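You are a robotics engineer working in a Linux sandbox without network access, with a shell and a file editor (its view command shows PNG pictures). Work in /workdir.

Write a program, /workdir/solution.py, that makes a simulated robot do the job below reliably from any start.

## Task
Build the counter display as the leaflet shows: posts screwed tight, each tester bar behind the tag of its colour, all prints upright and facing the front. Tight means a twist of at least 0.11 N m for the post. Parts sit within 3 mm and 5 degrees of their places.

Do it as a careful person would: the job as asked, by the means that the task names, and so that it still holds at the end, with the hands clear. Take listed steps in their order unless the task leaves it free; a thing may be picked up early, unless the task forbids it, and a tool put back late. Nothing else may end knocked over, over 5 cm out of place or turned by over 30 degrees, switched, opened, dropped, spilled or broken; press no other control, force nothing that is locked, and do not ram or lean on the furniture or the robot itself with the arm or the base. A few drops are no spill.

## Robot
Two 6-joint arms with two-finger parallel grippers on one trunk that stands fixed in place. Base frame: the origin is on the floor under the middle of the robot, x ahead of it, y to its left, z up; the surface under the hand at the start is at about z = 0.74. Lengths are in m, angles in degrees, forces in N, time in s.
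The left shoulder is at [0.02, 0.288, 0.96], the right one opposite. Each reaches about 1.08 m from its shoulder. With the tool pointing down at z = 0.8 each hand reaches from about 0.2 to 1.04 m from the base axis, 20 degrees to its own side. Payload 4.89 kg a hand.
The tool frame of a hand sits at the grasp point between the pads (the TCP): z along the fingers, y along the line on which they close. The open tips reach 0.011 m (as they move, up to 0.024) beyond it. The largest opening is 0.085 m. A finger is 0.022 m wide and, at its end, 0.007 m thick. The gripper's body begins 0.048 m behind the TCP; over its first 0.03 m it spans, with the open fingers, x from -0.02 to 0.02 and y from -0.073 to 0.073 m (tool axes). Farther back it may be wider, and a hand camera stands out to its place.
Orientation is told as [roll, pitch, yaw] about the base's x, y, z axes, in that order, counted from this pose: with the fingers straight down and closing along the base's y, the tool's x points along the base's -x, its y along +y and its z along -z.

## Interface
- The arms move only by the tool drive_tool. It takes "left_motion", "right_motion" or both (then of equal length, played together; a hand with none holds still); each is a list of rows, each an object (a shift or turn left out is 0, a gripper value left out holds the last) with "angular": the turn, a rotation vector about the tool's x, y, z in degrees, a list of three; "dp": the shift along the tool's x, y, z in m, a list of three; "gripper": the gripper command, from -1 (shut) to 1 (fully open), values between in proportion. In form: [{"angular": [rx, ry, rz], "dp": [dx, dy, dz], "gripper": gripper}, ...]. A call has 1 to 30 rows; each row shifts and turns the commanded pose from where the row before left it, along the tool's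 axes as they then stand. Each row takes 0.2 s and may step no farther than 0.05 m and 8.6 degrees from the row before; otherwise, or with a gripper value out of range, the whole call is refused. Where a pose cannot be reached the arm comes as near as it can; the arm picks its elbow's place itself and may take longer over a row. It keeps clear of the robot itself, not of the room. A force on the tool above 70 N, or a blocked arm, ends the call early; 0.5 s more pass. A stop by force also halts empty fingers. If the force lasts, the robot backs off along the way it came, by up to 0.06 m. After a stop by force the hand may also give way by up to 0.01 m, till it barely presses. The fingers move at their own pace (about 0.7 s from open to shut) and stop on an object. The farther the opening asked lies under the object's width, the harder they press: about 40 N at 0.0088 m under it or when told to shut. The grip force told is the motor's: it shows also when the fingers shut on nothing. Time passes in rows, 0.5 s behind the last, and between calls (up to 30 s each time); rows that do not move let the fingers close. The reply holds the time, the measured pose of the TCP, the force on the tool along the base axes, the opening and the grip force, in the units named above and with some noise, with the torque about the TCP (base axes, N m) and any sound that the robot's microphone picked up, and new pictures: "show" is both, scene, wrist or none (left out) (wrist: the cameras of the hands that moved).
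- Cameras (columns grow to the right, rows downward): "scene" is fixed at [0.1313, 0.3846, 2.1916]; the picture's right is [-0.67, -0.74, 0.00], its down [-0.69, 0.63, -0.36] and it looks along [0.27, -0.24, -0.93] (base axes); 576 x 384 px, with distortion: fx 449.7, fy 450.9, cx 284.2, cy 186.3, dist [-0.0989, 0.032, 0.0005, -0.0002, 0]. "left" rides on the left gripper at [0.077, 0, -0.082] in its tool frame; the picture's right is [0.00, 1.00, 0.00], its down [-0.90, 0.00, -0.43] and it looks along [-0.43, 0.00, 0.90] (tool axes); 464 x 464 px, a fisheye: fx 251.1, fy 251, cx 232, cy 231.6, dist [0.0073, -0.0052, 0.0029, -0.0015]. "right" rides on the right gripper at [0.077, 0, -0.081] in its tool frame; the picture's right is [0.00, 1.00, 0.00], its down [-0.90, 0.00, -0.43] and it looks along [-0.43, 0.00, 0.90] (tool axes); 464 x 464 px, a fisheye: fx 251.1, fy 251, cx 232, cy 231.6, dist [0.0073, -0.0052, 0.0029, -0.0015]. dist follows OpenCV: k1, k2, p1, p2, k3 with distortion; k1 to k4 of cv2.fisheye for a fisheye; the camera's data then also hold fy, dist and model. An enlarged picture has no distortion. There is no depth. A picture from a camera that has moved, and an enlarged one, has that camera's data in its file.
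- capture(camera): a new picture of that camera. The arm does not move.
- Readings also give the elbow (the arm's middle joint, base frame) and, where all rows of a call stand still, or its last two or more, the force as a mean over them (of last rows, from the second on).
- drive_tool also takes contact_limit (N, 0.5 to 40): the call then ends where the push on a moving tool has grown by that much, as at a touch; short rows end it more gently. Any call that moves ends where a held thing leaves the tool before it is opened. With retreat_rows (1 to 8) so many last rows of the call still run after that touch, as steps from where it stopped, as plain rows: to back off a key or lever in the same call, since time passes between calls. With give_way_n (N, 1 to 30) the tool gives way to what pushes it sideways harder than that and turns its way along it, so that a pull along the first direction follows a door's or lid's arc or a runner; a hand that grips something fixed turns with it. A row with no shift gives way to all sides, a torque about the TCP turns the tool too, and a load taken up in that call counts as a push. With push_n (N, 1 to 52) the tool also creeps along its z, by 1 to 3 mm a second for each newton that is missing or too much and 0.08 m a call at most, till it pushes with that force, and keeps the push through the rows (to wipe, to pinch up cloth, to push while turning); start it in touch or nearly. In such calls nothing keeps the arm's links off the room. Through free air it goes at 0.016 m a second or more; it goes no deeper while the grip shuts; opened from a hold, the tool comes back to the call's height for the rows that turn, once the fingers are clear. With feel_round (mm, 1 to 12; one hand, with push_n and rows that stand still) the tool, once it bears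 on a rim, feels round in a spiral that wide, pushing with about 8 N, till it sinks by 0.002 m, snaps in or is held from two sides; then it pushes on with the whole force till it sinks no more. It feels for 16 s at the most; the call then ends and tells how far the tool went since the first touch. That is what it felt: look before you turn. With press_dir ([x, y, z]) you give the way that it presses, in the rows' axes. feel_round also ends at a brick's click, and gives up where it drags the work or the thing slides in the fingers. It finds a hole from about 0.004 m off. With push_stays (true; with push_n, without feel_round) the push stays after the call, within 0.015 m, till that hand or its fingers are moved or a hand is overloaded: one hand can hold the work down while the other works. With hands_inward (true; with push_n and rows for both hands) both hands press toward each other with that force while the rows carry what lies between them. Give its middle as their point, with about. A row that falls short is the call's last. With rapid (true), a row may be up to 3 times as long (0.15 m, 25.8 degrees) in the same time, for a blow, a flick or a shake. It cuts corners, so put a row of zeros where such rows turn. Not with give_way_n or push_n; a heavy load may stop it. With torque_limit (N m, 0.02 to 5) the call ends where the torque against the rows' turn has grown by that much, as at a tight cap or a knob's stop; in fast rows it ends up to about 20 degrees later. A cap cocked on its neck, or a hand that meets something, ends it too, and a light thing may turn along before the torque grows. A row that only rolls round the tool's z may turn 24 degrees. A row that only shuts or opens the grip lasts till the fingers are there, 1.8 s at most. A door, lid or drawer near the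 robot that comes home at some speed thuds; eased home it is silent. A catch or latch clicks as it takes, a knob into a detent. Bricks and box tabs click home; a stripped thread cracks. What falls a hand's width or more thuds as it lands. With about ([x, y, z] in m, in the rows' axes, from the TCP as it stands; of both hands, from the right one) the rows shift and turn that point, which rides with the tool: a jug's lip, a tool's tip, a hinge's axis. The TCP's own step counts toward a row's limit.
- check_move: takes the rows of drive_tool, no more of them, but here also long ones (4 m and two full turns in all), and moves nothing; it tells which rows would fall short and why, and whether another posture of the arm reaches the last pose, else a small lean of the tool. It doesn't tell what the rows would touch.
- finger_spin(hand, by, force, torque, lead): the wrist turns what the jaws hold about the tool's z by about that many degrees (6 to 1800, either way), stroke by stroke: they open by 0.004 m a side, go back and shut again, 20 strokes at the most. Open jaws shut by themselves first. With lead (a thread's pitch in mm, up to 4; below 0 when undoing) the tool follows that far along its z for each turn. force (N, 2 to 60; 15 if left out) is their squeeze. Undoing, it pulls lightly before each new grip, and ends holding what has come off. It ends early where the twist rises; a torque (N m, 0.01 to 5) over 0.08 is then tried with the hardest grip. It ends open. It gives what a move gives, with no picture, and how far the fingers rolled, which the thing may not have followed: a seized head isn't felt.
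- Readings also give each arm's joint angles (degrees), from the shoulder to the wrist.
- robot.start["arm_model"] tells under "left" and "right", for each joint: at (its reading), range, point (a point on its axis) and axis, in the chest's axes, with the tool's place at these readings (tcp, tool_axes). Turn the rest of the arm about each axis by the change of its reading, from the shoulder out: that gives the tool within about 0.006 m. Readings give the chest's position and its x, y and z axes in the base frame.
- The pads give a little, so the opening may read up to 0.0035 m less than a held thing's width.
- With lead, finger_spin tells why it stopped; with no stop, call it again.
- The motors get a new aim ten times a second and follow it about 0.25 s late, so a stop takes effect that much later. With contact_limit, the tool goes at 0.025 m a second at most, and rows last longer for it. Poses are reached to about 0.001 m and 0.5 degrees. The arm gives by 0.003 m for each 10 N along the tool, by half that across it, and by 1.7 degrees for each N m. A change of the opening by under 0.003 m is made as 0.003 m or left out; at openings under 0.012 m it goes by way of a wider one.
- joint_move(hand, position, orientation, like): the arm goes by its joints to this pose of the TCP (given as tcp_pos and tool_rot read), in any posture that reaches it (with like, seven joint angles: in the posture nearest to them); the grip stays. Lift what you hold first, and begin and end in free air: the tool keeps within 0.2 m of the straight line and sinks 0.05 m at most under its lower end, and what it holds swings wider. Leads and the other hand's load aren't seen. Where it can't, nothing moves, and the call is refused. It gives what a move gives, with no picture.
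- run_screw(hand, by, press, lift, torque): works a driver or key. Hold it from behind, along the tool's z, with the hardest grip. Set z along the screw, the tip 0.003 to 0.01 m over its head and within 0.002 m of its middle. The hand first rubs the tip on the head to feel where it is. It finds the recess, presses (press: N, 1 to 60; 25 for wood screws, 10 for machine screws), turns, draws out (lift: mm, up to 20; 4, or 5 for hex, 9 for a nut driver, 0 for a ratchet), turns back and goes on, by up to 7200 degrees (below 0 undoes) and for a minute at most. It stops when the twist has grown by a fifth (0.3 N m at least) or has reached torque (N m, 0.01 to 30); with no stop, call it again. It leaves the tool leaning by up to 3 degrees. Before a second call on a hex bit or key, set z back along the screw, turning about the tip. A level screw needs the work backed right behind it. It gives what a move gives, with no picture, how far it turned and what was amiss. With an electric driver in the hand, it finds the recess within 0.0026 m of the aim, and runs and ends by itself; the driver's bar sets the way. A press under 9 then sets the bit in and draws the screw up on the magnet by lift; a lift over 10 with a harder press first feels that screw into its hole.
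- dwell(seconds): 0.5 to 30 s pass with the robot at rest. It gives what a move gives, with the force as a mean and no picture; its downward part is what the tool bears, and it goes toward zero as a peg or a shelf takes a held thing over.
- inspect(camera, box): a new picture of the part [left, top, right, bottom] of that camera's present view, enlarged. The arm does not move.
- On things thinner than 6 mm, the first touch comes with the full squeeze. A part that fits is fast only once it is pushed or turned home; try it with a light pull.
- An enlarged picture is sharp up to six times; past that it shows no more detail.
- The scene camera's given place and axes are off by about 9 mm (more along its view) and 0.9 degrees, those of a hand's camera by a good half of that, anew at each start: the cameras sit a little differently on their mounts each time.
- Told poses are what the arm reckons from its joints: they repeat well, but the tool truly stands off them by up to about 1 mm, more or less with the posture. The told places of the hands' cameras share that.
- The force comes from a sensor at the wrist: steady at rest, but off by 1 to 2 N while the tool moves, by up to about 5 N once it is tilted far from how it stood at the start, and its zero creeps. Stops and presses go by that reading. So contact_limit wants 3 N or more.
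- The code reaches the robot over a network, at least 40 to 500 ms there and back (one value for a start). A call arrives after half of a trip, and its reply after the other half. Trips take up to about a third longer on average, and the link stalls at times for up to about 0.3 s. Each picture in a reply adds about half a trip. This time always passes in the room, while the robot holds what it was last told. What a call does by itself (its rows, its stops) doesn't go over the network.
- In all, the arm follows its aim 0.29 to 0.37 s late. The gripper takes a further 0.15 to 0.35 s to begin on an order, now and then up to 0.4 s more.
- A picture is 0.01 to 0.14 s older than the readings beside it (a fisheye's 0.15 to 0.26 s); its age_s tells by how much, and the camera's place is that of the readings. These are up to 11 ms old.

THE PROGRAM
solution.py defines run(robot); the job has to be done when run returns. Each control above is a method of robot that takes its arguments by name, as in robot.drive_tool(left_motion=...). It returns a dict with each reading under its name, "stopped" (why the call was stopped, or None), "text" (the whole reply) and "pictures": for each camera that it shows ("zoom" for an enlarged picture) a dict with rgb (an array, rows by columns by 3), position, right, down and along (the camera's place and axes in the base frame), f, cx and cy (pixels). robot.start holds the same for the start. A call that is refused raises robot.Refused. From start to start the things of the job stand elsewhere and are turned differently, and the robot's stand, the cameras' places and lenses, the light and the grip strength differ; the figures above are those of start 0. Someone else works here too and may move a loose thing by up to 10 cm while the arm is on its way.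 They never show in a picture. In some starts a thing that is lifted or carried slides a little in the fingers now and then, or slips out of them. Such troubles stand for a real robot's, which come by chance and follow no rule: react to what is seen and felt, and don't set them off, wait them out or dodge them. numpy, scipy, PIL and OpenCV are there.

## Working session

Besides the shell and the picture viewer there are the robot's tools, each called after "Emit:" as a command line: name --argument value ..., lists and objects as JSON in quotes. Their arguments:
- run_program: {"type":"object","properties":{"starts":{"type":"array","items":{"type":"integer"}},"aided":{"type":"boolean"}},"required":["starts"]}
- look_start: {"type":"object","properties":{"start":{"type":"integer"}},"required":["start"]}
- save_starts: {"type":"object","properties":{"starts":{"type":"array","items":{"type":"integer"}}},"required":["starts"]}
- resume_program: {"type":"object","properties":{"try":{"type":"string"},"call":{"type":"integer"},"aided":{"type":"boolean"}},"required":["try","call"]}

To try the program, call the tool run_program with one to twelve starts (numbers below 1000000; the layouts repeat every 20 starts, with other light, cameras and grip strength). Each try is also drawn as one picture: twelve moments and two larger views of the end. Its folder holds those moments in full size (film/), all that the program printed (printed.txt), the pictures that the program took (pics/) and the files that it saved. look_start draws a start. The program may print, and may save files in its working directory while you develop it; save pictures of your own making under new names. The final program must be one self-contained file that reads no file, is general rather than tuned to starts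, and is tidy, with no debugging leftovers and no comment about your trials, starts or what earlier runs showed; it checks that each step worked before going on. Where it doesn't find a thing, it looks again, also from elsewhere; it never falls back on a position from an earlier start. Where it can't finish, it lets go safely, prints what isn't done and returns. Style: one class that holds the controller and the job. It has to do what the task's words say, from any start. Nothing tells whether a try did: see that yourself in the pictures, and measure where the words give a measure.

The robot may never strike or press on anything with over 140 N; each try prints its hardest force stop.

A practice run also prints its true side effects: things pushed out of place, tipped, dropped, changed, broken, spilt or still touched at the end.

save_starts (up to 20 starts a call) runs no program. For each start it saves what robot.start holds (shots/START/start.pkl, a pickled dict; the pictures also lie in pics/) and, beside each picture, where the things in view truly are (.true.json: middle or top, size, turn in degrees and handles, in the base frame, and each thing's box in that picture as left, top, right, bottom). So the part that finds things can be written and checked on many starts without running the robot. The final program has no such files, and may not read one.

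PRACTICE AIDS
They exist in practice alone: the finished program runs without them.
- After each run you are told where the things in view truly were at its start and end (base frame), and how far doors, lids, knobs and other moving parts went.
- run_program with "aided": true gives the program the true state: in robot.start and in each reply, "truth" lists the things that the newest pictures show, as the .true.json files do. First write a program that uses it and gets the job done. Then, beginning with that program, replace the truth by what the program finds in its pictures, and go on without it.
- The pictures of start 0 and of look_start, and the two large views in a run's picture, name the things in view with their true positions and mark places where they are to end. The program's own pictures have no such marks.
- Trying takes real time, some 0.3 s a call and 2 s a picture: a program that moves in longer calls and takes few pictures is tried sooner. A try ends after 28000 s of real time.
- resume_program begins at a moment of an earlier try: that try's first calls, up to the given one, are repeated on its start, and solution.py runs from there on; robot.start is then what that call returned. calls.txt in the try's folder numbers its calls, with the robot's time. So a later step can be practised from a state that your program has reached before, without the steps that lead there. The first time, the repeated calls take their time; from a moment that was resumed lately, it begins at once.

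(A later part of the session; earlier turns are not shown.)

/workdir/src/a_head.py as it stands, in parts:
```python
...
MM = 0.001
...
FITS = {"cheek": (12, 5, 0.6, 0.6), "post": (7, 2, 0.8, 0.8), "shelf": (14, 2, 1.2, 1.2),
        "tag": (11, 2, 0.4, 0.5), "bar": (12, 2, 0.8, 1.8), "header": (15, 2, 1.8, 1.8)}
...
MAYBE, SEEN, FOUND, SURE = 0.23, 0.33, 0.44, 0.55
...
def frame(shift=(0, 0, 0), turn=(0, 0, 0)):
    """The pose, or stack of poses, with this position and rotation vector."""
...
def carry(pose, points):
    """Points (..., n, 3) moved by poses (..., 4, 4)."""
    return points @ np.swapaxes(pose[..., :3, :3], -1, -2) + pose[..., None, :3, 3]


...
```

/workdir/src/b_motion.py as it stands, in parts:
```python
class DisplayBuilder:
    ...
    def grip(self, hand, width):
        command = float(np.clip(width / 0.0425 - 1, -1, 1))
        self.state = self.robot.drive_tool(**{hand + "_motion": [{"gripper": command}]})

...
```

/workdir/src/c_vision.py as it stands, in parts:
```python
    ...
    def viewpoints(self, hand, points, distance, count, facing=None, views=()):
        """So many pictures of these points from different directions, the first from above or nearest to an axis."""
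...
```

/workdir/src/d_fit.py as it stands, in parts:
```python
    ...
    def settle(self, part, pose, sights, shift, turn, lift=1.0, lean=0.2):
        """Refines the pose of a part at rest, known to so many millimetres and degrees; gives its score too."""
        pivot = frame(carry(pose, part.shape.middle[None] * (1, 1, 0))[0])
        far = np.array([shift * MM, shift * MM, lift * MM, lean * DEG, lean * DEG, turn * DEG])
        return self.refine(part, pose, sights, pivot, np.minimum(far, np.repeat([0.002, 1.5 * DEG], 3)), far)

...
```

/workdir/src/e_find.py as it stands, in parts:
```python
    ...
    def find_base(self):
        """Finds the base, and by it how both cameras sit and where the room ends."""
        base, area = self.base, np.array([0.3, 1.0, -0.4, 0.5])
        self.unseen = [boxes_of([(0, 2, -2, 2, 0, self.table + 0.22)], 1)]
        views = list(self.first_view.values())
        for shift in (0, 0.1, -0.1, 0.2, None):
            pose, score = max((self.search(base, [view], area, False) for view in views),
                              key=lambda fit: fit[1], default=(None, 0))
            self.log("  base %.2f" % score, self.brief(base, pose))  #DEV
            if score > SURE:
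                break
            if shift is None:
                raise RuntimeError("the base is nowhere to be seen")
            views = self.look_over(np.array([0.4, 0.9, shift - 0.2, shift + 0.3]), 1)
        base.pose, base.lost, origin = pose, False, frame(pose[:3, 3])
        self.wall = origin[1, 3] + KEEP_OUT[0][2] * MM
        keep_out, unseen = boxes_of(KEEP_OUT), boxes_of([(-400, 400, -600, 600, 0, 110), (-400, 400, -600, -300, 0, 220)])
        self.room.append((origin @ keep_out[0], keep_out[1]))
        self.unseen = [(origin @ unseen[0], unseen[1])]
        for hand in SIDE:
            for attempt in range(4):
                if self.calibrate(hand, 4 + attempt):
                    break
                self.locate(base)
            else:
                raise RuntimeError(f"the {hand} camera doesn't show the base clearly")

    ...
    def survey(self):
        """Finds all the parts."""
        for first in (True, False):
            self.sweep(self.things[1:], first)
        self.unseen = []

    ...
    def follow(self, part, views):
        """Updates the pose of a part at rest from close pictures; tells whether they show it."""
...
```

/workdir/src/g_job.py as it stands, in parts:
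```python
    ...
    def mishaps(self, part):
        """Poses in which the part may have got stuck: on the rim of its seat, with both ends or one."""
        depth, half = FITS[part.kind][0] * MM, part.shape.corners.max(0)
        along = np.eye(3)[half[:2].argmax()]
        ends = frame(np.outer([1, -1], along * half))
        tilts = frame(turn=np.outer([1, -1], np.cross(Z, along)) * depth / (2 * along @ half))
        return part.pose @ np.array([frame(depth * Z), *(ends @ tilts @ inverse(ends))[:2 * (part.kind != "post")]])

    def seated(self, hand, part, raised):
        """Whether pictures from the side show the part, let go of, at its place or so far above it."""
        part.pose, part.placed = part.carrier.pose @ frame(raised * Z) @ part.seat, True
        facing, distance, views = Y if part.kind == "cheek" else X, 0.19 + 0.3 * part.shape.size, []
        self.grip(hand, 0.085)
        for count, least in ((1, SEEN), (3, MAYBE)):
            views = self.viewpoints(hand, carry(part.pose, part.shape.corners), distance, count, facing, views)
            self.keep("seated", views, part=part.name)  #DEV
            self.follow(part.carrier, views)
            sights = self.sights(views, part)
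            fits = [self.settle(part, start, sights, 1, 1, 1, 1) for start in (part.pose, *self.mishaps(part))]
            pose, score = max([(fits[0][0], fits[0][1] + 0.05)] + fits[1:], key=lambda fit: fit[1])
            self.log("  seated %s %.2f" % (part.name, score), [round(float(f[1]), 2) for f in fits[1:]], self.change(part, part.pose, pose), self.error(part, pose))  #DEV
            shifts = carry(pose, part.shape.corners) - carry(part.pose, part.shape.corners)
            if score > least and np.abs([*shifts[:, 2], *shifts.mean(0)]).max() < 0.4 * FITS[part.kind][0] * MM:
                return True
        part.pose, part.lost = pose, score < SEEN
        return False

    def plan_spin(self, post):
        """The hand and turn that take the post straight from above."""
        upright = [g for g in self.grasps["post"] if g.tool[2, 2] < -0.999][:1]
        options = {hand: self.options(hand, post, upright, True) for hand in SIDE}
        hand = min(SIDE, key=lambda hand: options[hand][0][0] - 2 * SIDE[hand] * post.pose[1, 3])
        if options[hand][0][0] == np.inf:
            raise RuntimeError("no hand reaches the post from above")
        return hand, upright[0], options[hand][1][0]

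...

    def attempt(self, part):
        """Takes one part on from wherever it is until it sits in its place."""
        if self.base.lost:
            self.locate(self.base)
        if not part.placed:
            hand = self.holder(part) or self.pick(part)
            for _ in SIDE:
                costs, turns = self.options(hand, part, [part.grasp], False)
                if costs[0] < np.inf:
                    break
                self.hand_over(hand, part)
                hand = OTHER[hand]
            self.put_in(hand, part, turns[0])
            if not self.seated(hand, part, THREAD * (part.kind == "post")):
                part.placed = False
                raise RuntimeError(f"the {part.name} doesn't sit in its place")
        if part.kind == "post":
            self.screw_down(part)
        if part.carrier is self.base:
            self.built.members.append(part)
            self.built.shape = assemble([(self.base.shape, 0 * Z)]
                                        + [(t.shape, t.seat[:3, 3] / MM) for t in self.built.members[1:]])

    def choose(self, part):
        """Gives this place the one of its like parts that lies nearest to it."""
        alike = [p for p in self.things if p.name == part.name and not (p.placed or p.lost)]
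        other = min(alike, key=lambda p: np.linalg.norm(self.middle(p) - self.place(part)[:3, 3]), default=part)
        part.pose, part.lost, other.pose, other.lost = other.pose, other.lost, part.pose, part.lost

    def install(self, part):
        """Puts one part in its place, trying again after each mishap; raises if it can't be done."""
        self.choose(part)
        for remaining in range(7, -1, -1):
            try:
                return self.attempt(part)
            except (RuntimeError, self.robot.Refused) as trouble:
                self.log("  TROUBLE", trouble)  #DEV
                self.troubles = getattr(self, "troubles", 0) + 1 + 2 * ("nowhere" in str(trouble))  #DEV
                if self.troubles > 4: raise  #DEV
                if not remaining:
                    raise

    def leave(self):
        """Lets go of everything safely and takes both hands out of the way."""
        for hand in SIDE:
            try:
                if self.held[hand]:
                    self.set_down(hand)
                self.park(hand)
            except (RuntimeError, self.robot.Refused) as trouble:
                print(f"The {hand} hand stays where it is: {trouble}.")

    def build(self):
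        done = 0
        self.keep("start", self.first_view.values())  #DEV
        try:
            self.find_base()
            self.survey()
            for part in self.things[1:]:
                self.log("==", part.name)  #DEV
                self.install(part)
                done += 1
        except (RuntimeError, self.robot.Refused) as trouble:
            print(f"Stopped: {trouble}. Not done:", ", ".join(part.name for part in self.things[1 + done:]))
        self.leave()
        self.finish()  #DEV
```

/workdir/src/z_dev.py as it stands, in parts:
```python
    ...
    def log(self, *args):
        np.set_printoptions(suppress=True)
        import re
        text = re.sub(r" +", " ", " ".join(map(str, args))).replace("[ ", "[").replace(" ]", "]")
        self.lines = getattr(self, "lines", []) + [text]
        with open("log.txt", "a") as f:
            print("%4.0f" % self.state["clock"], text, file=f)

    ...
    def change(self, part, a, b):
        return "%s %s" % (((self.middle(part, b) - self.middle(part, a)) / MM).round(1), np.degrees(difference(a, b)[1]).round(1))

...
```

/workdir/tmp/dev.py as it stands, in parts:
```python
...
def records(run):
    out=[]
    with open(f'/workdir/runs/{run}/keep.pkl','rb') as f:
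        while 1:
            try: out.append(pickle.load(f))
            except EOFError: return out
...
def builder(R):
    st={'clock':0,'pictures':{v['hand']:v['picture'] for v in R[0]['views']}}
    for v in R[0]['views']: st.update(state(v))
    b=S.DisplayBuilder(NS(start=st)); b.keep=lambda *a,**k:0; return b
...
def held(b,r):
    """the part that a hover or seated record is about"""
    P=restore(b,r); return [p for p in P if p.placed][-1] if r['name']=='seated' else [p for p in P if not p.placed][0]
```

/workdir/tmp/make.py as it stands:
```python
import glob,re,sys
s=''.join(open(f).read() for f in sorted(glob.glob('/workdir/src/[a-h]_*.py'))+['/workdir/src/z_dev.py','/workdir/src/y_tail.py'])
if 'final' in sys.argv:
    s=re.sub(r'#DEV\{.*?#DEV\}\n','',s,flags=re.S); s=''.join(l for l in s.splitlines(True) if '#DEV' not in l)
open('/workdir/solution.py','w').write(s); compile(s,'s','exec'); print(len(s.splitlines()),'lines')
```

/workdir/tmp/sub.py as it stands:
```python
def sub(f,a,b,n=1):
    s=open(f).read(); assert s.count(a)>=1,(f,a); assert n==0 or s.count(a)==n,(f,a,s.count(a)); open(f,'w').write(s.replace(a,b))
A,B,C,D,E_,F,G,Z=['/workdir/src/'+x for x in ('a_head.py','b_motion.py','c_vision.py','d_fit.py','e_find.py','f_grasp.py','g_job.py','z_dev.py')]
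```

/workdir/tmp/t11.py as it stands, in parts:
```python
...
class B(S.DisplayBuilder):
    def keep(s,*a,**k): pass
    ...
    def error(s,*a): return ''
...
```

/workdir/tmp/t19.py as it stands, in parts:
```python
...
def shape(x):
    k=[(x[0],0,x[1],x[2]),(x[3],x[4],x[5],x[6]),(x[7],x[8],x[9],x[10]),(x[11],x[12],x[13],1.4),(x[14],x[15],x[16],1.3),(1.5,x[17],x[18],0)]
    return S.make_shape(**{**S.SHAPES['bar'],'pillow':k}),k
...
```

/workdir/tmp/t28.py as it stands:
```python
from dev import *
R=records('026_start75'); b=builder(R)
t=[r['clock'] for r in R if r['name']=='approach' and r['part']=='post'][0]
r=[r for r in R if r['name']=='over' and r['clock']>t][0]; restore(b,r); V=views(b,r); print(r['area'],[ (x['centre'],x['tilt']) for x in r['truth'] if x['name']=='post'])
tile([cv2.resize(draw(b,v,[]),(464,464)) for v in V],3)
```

View /workdir/tmp/a.png

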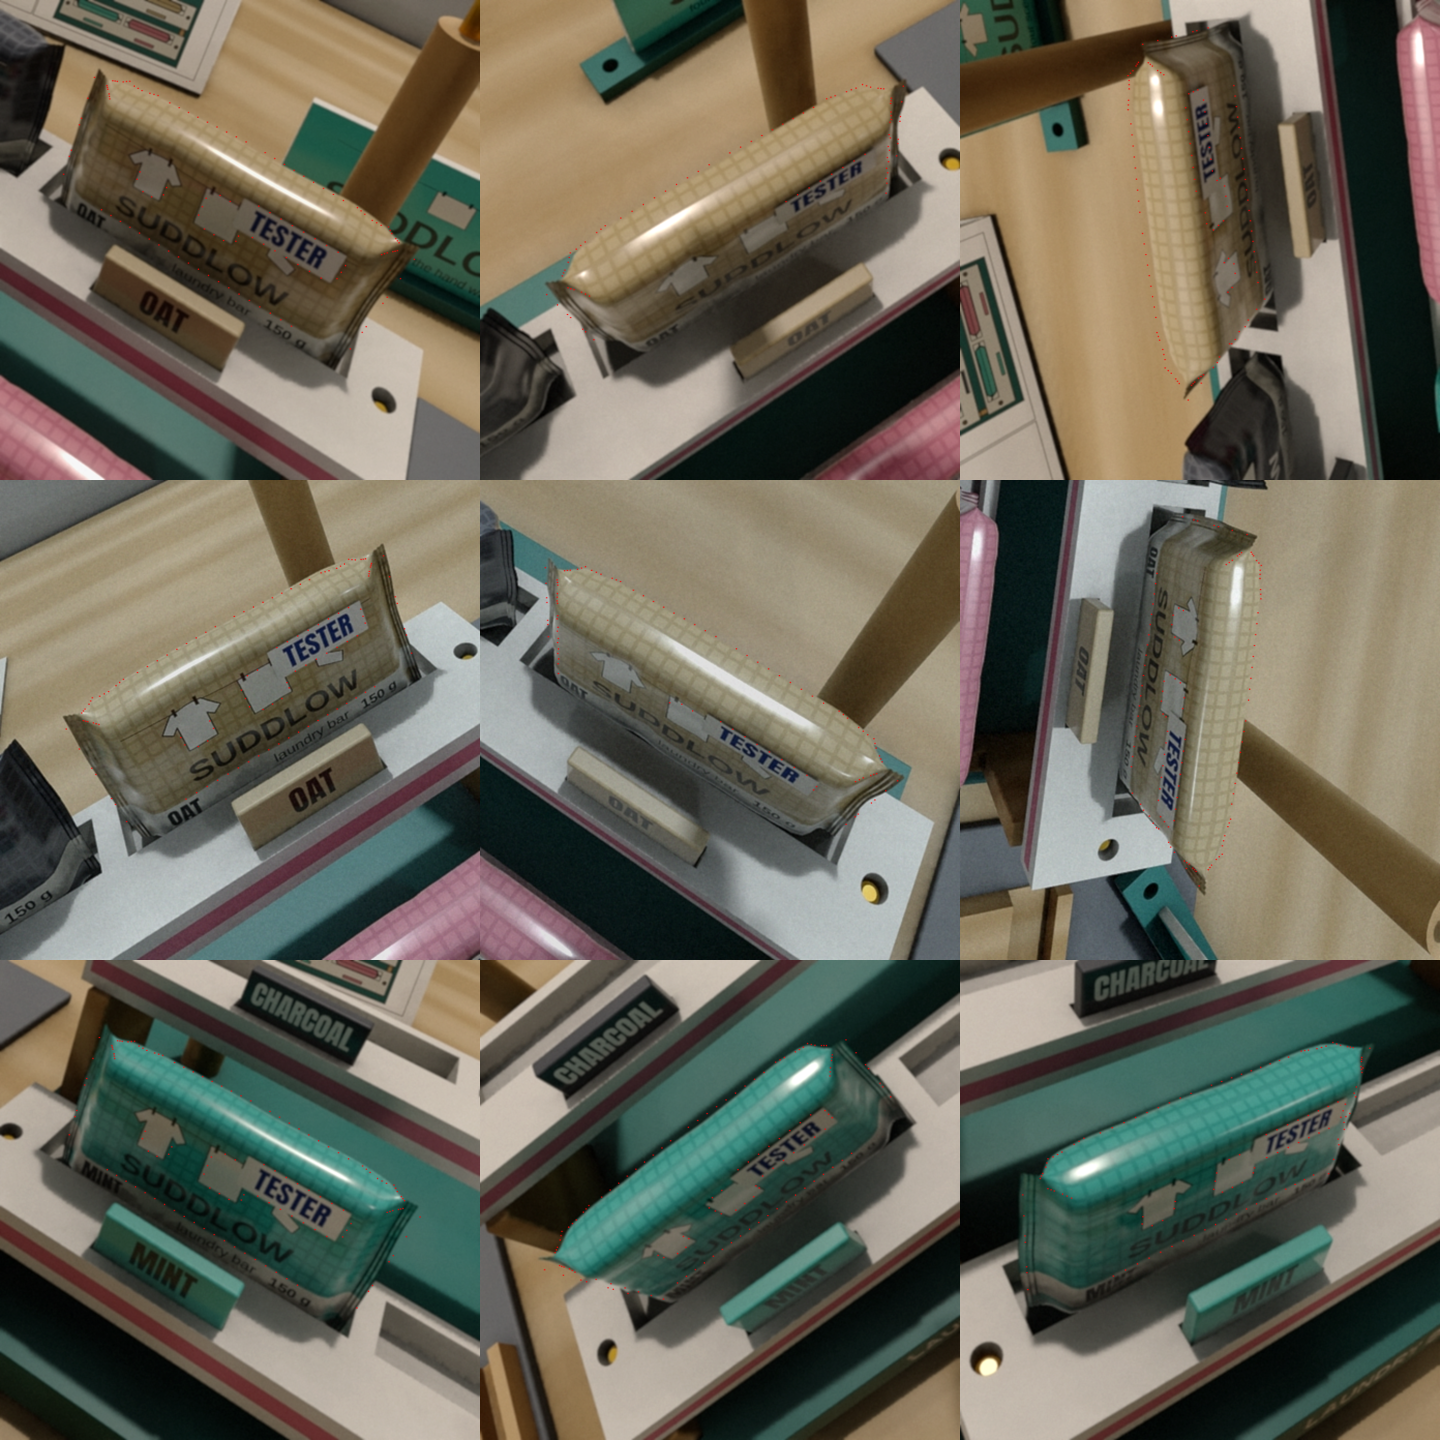

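```bash
cd /workdir/tmp; cat > e2.py <<'EOF'
from sub import *
s=open(G).read()
a=s.index('    def seated('); b=s.index('    def plan_spin')
s=s[:a]+'''    def verdict(self, part, view):
        """The best score of a placed part at its place in one picture, and the best pose and score off it."""
        self.follow(part.carrier, [view])
        sights, home, astray = self.sights([view], part), 0, (part.pose, 0)
        for start in (part.pose, *self.mishaps(part)):
            pose, score = self.settle(part, start, sights, 1, 1, 1, 1)
            shifts = carry(pose, part.shape.corners) - carry(part.pose, part.shape.corners)
            if np.abs([*shifts[:, 2], *shifts.mean(0)]).max() < 0.4 * FITS[part.kind][0] * MM:
                home = max(home, score)
            elif score > astray[1]:
                astray = pose, score
        self.log("  seated %s %.2f %.2f" % (part.name, home, astray[1]), self.change(part, part.pose, astray[0]), self.error(part, part.pose))  #DEV
        return home, astray

    def seated(self, hand, part, raised):
        """Whether pictures from the side show the part, let go of, at its place or so far above it."""
        part.pose, part.placed = part.carrier.pose @ frame(raised * Z) @ part.seat, True
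        facing, distance, views, verdicts = Y if part.kind == "cheek" else X, 0.19 + 0.3 * part.shape.size, [], []
        self.grip(hand, 0.085)
        for count, least, lead in ((1, SEEN, 0.03), (2, SEEN, 0), (3, MAYBE, -0.04)):
            views = self.viewpoints(hand, carry(part.pose, part.shape.corners), distance, count, facing, views)
            self.keep("seated", views[-1:], part=part.name)  #DEV
            verdicts.append(self.verdict(part, views[-1]))
            home, off = np.mean([(home, astray[1]) for home, astray in verdicts], axis=0)
            if home > max(least, off + lead):
                return True
        part.pose, part.lost = max((astray for _, astray in verdicts), key=lambda fit: fit[1])[0], off < SEEN
        return False

'''+s[b:]
open(G,'w').write(s)
EOF
python e2.py; cat > t30.py <<'EOF'
from dev import *
for run in sys.argv[2:]:
    R=records(run); b=builder(R); b.log=lambda *a:0
    for r in [r for r in R if r['name']=='seated' and sys.argv[1] in r['part']]:
        p=held(b,r); V=views(b,r); o=[b.verdict(p,v) for v in V]
        print(run[-2:],p.name,*['%.2f/%.2f'%(h,a[1]) for h,a in o],end=' | ',flush=True)
    print()
EOF
(python t30.py '' 026_start67 026_start70 026_start72 > o1.txt &  python t30.py '' 026_start73 026_start74 026_start75 > o2.txt; wait); cat o1.txt o2.txt
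```

```text
67 cheek 0.50/0.31 | 67 cheek 0.52/0.35 | 67 post 0.63/0.50 | 67 post 0.66/0.60 | 67 post 0.68/0.52 | 67 post 0.63/0.49 | 67 shelf 0.71/0.66 | 67 shelf 0.75/0.26 | 67 mint tag 0.68/0.33 | 67 rose tag 0.54/0.34 | 67 charcoal tag 0.58/0.37 | 67 oat tag 0.56/0.35 | 67 mint bar 0.49/0.46 | 67 mint bar 0.50/0.44 0.59/0.47 0.57/0.42 | 67 rose bar 0.61/0.44 | 67 charcoal bar 0.61/0.42 | 67 oat bar 0.47/0.30 | 67 header 0.71/0.49 | 
70 cheek 0.46/0.28 | 70 cheek 0.49/0.40 | 70 post 0.62/0.52 | 70 post 0.74/0.73 | 70 post 0.59/0.55 | 70 post 0.57/0.43 | 70 shelf 0.78/0.74 | 70 shelf 0.74/0.29 | 70 mint tag 0.60/0.32 | 70 rose tag 0.54/0.37 | 70 charcoal tag 0.66/0.37 | 70 oat tag 0.54/0.33 | 70 mint bar 0.47/0.43 | 70 mint bar 0.45/0.44 0.57/0.40 0.57/0.51 | 70 rose bar 0.59/0.46 | 70 charcoal bar 0.58/0.36 | 70 oat bar 0.36/0.28 | 70 oat bar 0.41/0.31 0.30/0.33 0.49/0.36 | 
72 cheek 0.60/0.47 | 72 cheek 0.46/0.36 | 72 post 0.53/0.45 | 72 post 0.64/0.54 | 72 post 0.53/0.45 | 72 post 0.57/0.00 | 72 shelf 0.72/0.67 | 72 shelf 0.71/0.25 | 72 mint tag 0.68/0.35 | 72 rose tag 0.44/0.29 | 72 charcoal tag 0.56/0.41 | 72 oat tag 0.50/0.41 | 72 mint bar 0.45/0.39 | 72 rose bar 0.60/0.41 | 72 charcoal bar 0.61/0.32 | 72 oat bar 0.35/0.25 | 72 oat bar 0.35/0.26 0.26/0.35 0.38/0.30 | 
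73 cheek 0.43/0.29 | 73 cheek 0.50/0.34 | 73 post 0.59/0.44 | 73 post 0.68/0.57 | 73 post 0.59/0.00 | 73 post 0.59/0.00 | 73 shelf 0.77/0.51 | 73 shelf 0.74/0.27 | 73 mint tag 0.67/0.43 | 73 rose tag 0.52/0.36 | 73 charcoal tag 0.54/0.43 | 73 oat tag 0.55/0.38 | 73 mint bar 0.50/0.43 | 73 rose bar 0.62/0.40 | 73 charcoal bar 0.35/0.58 | 73 charcoal bar 0.36/0.45 0.36/0.64 0.00/0.50 | 73 charcoal bar 0.61/0.34 | 73 oat bar 0.33/0.26 | 73 oat bar 0.36/0.29 0.42/0.32 0.52/0.40 | 73 header 0.63/0.56 | 
74 cheek 0.64/0.48 | 74 cheek 0.57/0.31 | 74 post 0.69/0.62 | 74 post 0.74/0.56 | 74 post 0.66/0.49 | 74 post 0.64/0.48 0.74/0.00 0.69/0.55 | 74 post 0.62/0.53 | 74 shelf 0.75/0.29 | 74 shelf 0.74/0.25 | 74 mint tag 0.63/0.31 | 74 rose tag 0.54/0.37 | 74 charcoal tag 0.63/0.38 | 74 oat tag 0.70/0.32 | 74 mint bar 0.47/0.38 | 74 rose bar 0.59/0.38 | 74 charcoal bar 0.53/0.29 | 74 oat bar 0.34/0.24 | 74 oat bar 0.41/0.27 0.31/0.37 0.34/0.33 | 
75 cheek 0.71/0.53 | 75 cheek 0.48/0.37 | 
```

```bash
cd /workdir; grep -B4 -A3 "left the fingers" runs/0{18,19,2*}_start*/log.txt | cut -c1-220 | head -80; grep -n "left the\|slip\|slid" runs/026_start75/calls.txt | head; head -c 600 runs/026_start75/calls.txt
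```

```text
runs/023_start62/log.txt-1323  plan rose bar right cost 0.6 width 0.021 along [0. -0. -1.] [0. 0. 72.]
runs/023_start62/log.txt-1331  follow rose bar 0.65 [-0.3 1. 0.6] [-0.2 -0.1 0.2] | err [-0.6 0.4 2.2] y-89.0 t90
runs/023_start62/log.txt-1338  shut right 0.0212 43.5 [-0.6, 1.2, 1.5]
runs/023_start62/log.txt-1339  !stop right stopped in row 7 (right hand): the held thing left the tool; the commanded pose is now the measured one 0.0031
runs/023_start62/log.txt:1339  TROUBLE the rose bar has left the fingers
runs/023_start62/log.txt-1354  search rose bar 0.67 [710. -269.4 782.9] [0.1 -0. -178.8]
runs/023_start62/log.txt-1354  plan rose bar right cost 0.9 width 0.021 along [0. -0. -1.] [0. 0. 72.]
runs/023_start62/log.txt-1377  follow rose bar 0.63 [-0.1 0.6 -0.2] [-0.1 -0. 0.1] | err [-0.1 0.3 2.7] y-89.0 t90
--
runs/023_start69/log.txt- 933  plan charcoal tag right cost 0.4 width 0.006 along [0. -0. -1.] [0. 0. 39.]
runs/023_start69/log.txt- 953  follow charcoal tag 0.61 [-0.3 1.4 0.3] [0. 0. -0.4] | err [-0.9 0.3 2.2] y-90.0 t0
runs/023_start69/log.txt- 961  shut right 0.0061 42.5 [0.1, 0.0, 0.5]
runs/023_start69/log.txt- 963  !stop right stopped in row 5 (right hand): the held thing left the tool; the commanded pose is now the measured one 0.0095
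runs/023_start69/log.txt: 963  TROUBLE the charcoal tag has left the fingers
runs/023_start69/log.txt- 981  search charcoal tag 0.51 [443. -375.3 765.1] [-0.4 0. -179.8]
runs/023_start69/log.txt-1003  closer charcoal tag 0.70 [442.1 -375.7 764.2] [0.1 0.1 -179.1]
runs/023_start69/log.txt-1003  plan charcoal tag right cost 0.7 width 0.006 along [0. -0. -1.] [0. 0. 39.]
--
runs/026_start74/log.txt- 894  plan rose tag left cost 0.1 width 0.006 along [0. -0. -1.] [0. 0. 39.]
runs/026_start74/log.txt- 913  follow rose tag 0.72 [0.4 0.5 -0.4] [-0.1 -0. -0.6] | err [-0.3 1.4 2.4] y-90.0 t0
runs/026_start74/log.txt- 920  shut left 0.006 18.9 [0.7, 0.3, 1.1]
runs/026_start74/log.txt- 922  !stop left stopped in row 7 (left hand): the held thing left the tool; [0.001 0.001 -0.001] [-0. -0.001 -0.] [0.5487, -0.2275, 0.8227] [0.0, 0.0, -89.6]
runs/026_start74/log.txt: 922  TROUBLE the rose tag has left the fingers
runs/026_start74/log.txt- 945  search rose tag 0.62 [548.5 -225. 766.3] [-0. 0.1 -0.3]
runs/026_start74/log.txt- 945  plan rose tag right cost 0.0 width 0.006 along [0. -0. -1.] [0. 0. 39.]
runs/026_start74/log.txt- 960  follow rose tag 0.81 [-1.2 0.7 -0.8] [0.1 -0. 0.] | err [-1.6 1.7 2.5] y-91.0 t0
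--
runs/026_start75/log.txt- 332  plan post right cost 0.0 width 0.022 along [0. 0. -1.] [-0. 0. 178.]
runs/026_start75/log.txt- 346  follow post 0.69 [-0.4 0.8 -0.3] [0.4 0.1 0.1] | err [0.4 1.8 1.4] y90.0 t0
runs/026_start75/log.txt- 353  shut right 0.0216 42.3 [0.4, -0.4, 0.5]
runs/026_start75/log.txt- 361  !stop right stopped in row 22 (right hand): the held thing left the tool [0.025 0.099 -0.089] [0.007 -0.001 -0.095] [0.6515, -0.0076, 1.0573] [-0.7, 0.3, 5.8]
runs/026_start75/log.txt: 361  TROUBLE the post has left the fingers
runs/026_start75/log.txt- 375  search post 0.08 [772.8 8.5 854.4] [0. 0. 5.6]
runs/026_start75/log.txt- 375  search post 0.08 [760.9 6.5 844.1] [0. 0. -173.]
runs/026_start75/log.txt- 409  search post 0.20 [582.4 -191.5 854.8] [-0. 0. -180.]
1 16.6 s drive_tool
2 19.1 s drive_tool
3 19.3 s inspect
4 24.2 s drive_tool
5 24.4 s inspect
6 29.8 s drive_tool
7 30.0 s capture
8 33.8 s drive_tool
9 34.0 s capture
10 41.6 s drive_tool
11 47.4 s drive_tool
12 47.6 s inspect
13 53.9 s drive_tool
14 54.1 s inspect
15 58.7 s drive_tool
16 58.9 s capture
17 62.5 s drive_tool
18 62.7 s capture
19 65.5 s drive_tool
20 71.6 s drive_tool
21 74.8 s drive_tool
22 75.0 s capture
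23 79.6 s drive_tool
24 79.8 s capture
25 84.2 s drive_tool
26 84.3 s capture
27 115.5 s drive_tool
28 122.3 s drive_tool
29 123.3 s drive_tool
30 127.2 s drive_tool
31 127.4grep: runs/018_start*/log.txt: No such file or directory
grep: runs/019_start*/log.txt: No such file or directory
```

```bash
cd /workdir/tmp; python t28.py
```

```text
[ 0.5   0.81 -0.16  0.15] [([0.458, -0.443, 0.851], 0), ([0.636, -0.062, 0.861], 0)]
```

View /workdir/tmp/a.png

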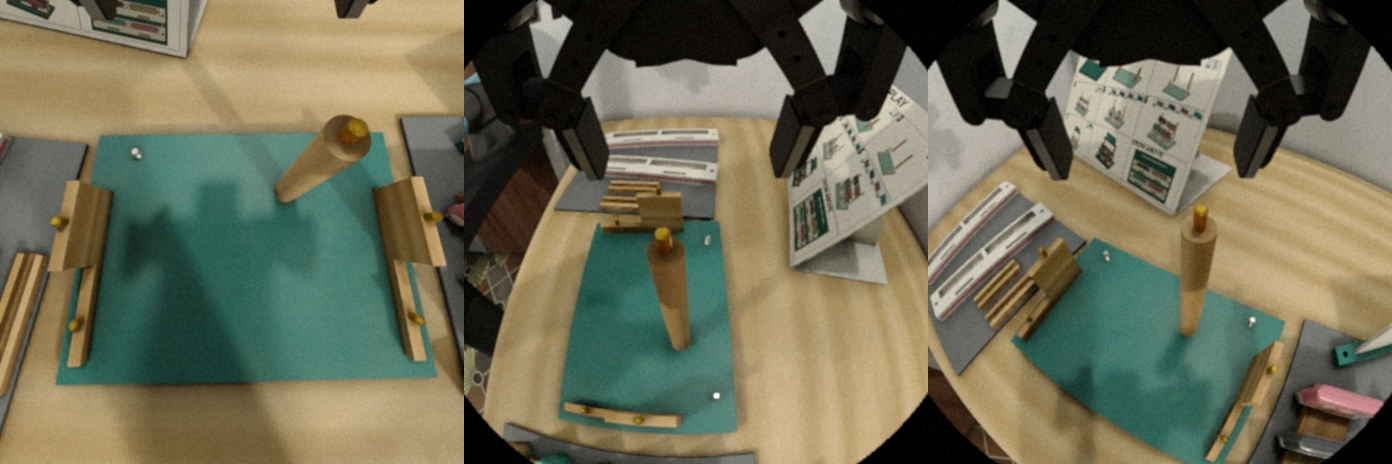

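```bash
cd /workdir/tmp; cat > e3.py <<'EOF'
from sub import *
sub(G,'''            self.keep("seated", views[-1:], part=part.name)  #DEV
''','''            if not views:
                raise RuntimeError(f"the {part.name} can't be looked at")
            self.keep("seated", views[-1:], part=part.name)  #DEV
''')
s=open(G).read()
a=s.index('    def install('); b=s.index('    def leave(')
s=s[:a]+'''    def persist(self, tries, step, *arguments):
        """Carries out a step, beginning it again after each mishap; raises if it can't be done."""
        for remaining in reversed(range(tries)):
            try:
                return step(*arguments)
            except (RuntimeError, self.robot.Refused) as trouble:
                self.log("  TROUBLE", trouble)  #DEV
                self.troubles = getattr(self, "troubles", 0) + 1 + 2 * ("nowhere" in str(trouble))  #DEV
                if self.troubles > 4: raise  #DEV
                if not remaining:
                    raise

'''+s[b:]
open(G,'w').write(s)
sub(G,'''            self.find_base()
            self.survey()
''','''            self.persist(3, self.find_base)
            self.persist(3, self.survey)
''')
sub(G,'''                self.install(part)
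''','''                self.choose(part)
                self.persist(8, self.install, part)
''')
sub(G,"    def attempt(self, part):","    def install(self, part):")
sub(E_,"self.room.append((origin @ keep_out[0], keep_out[1]))","self.room[1:] = [(origin @ keep_out[0], keep_out[1])]")
EOF
python e3.py; python make.py
```

```text
1508 lines
```

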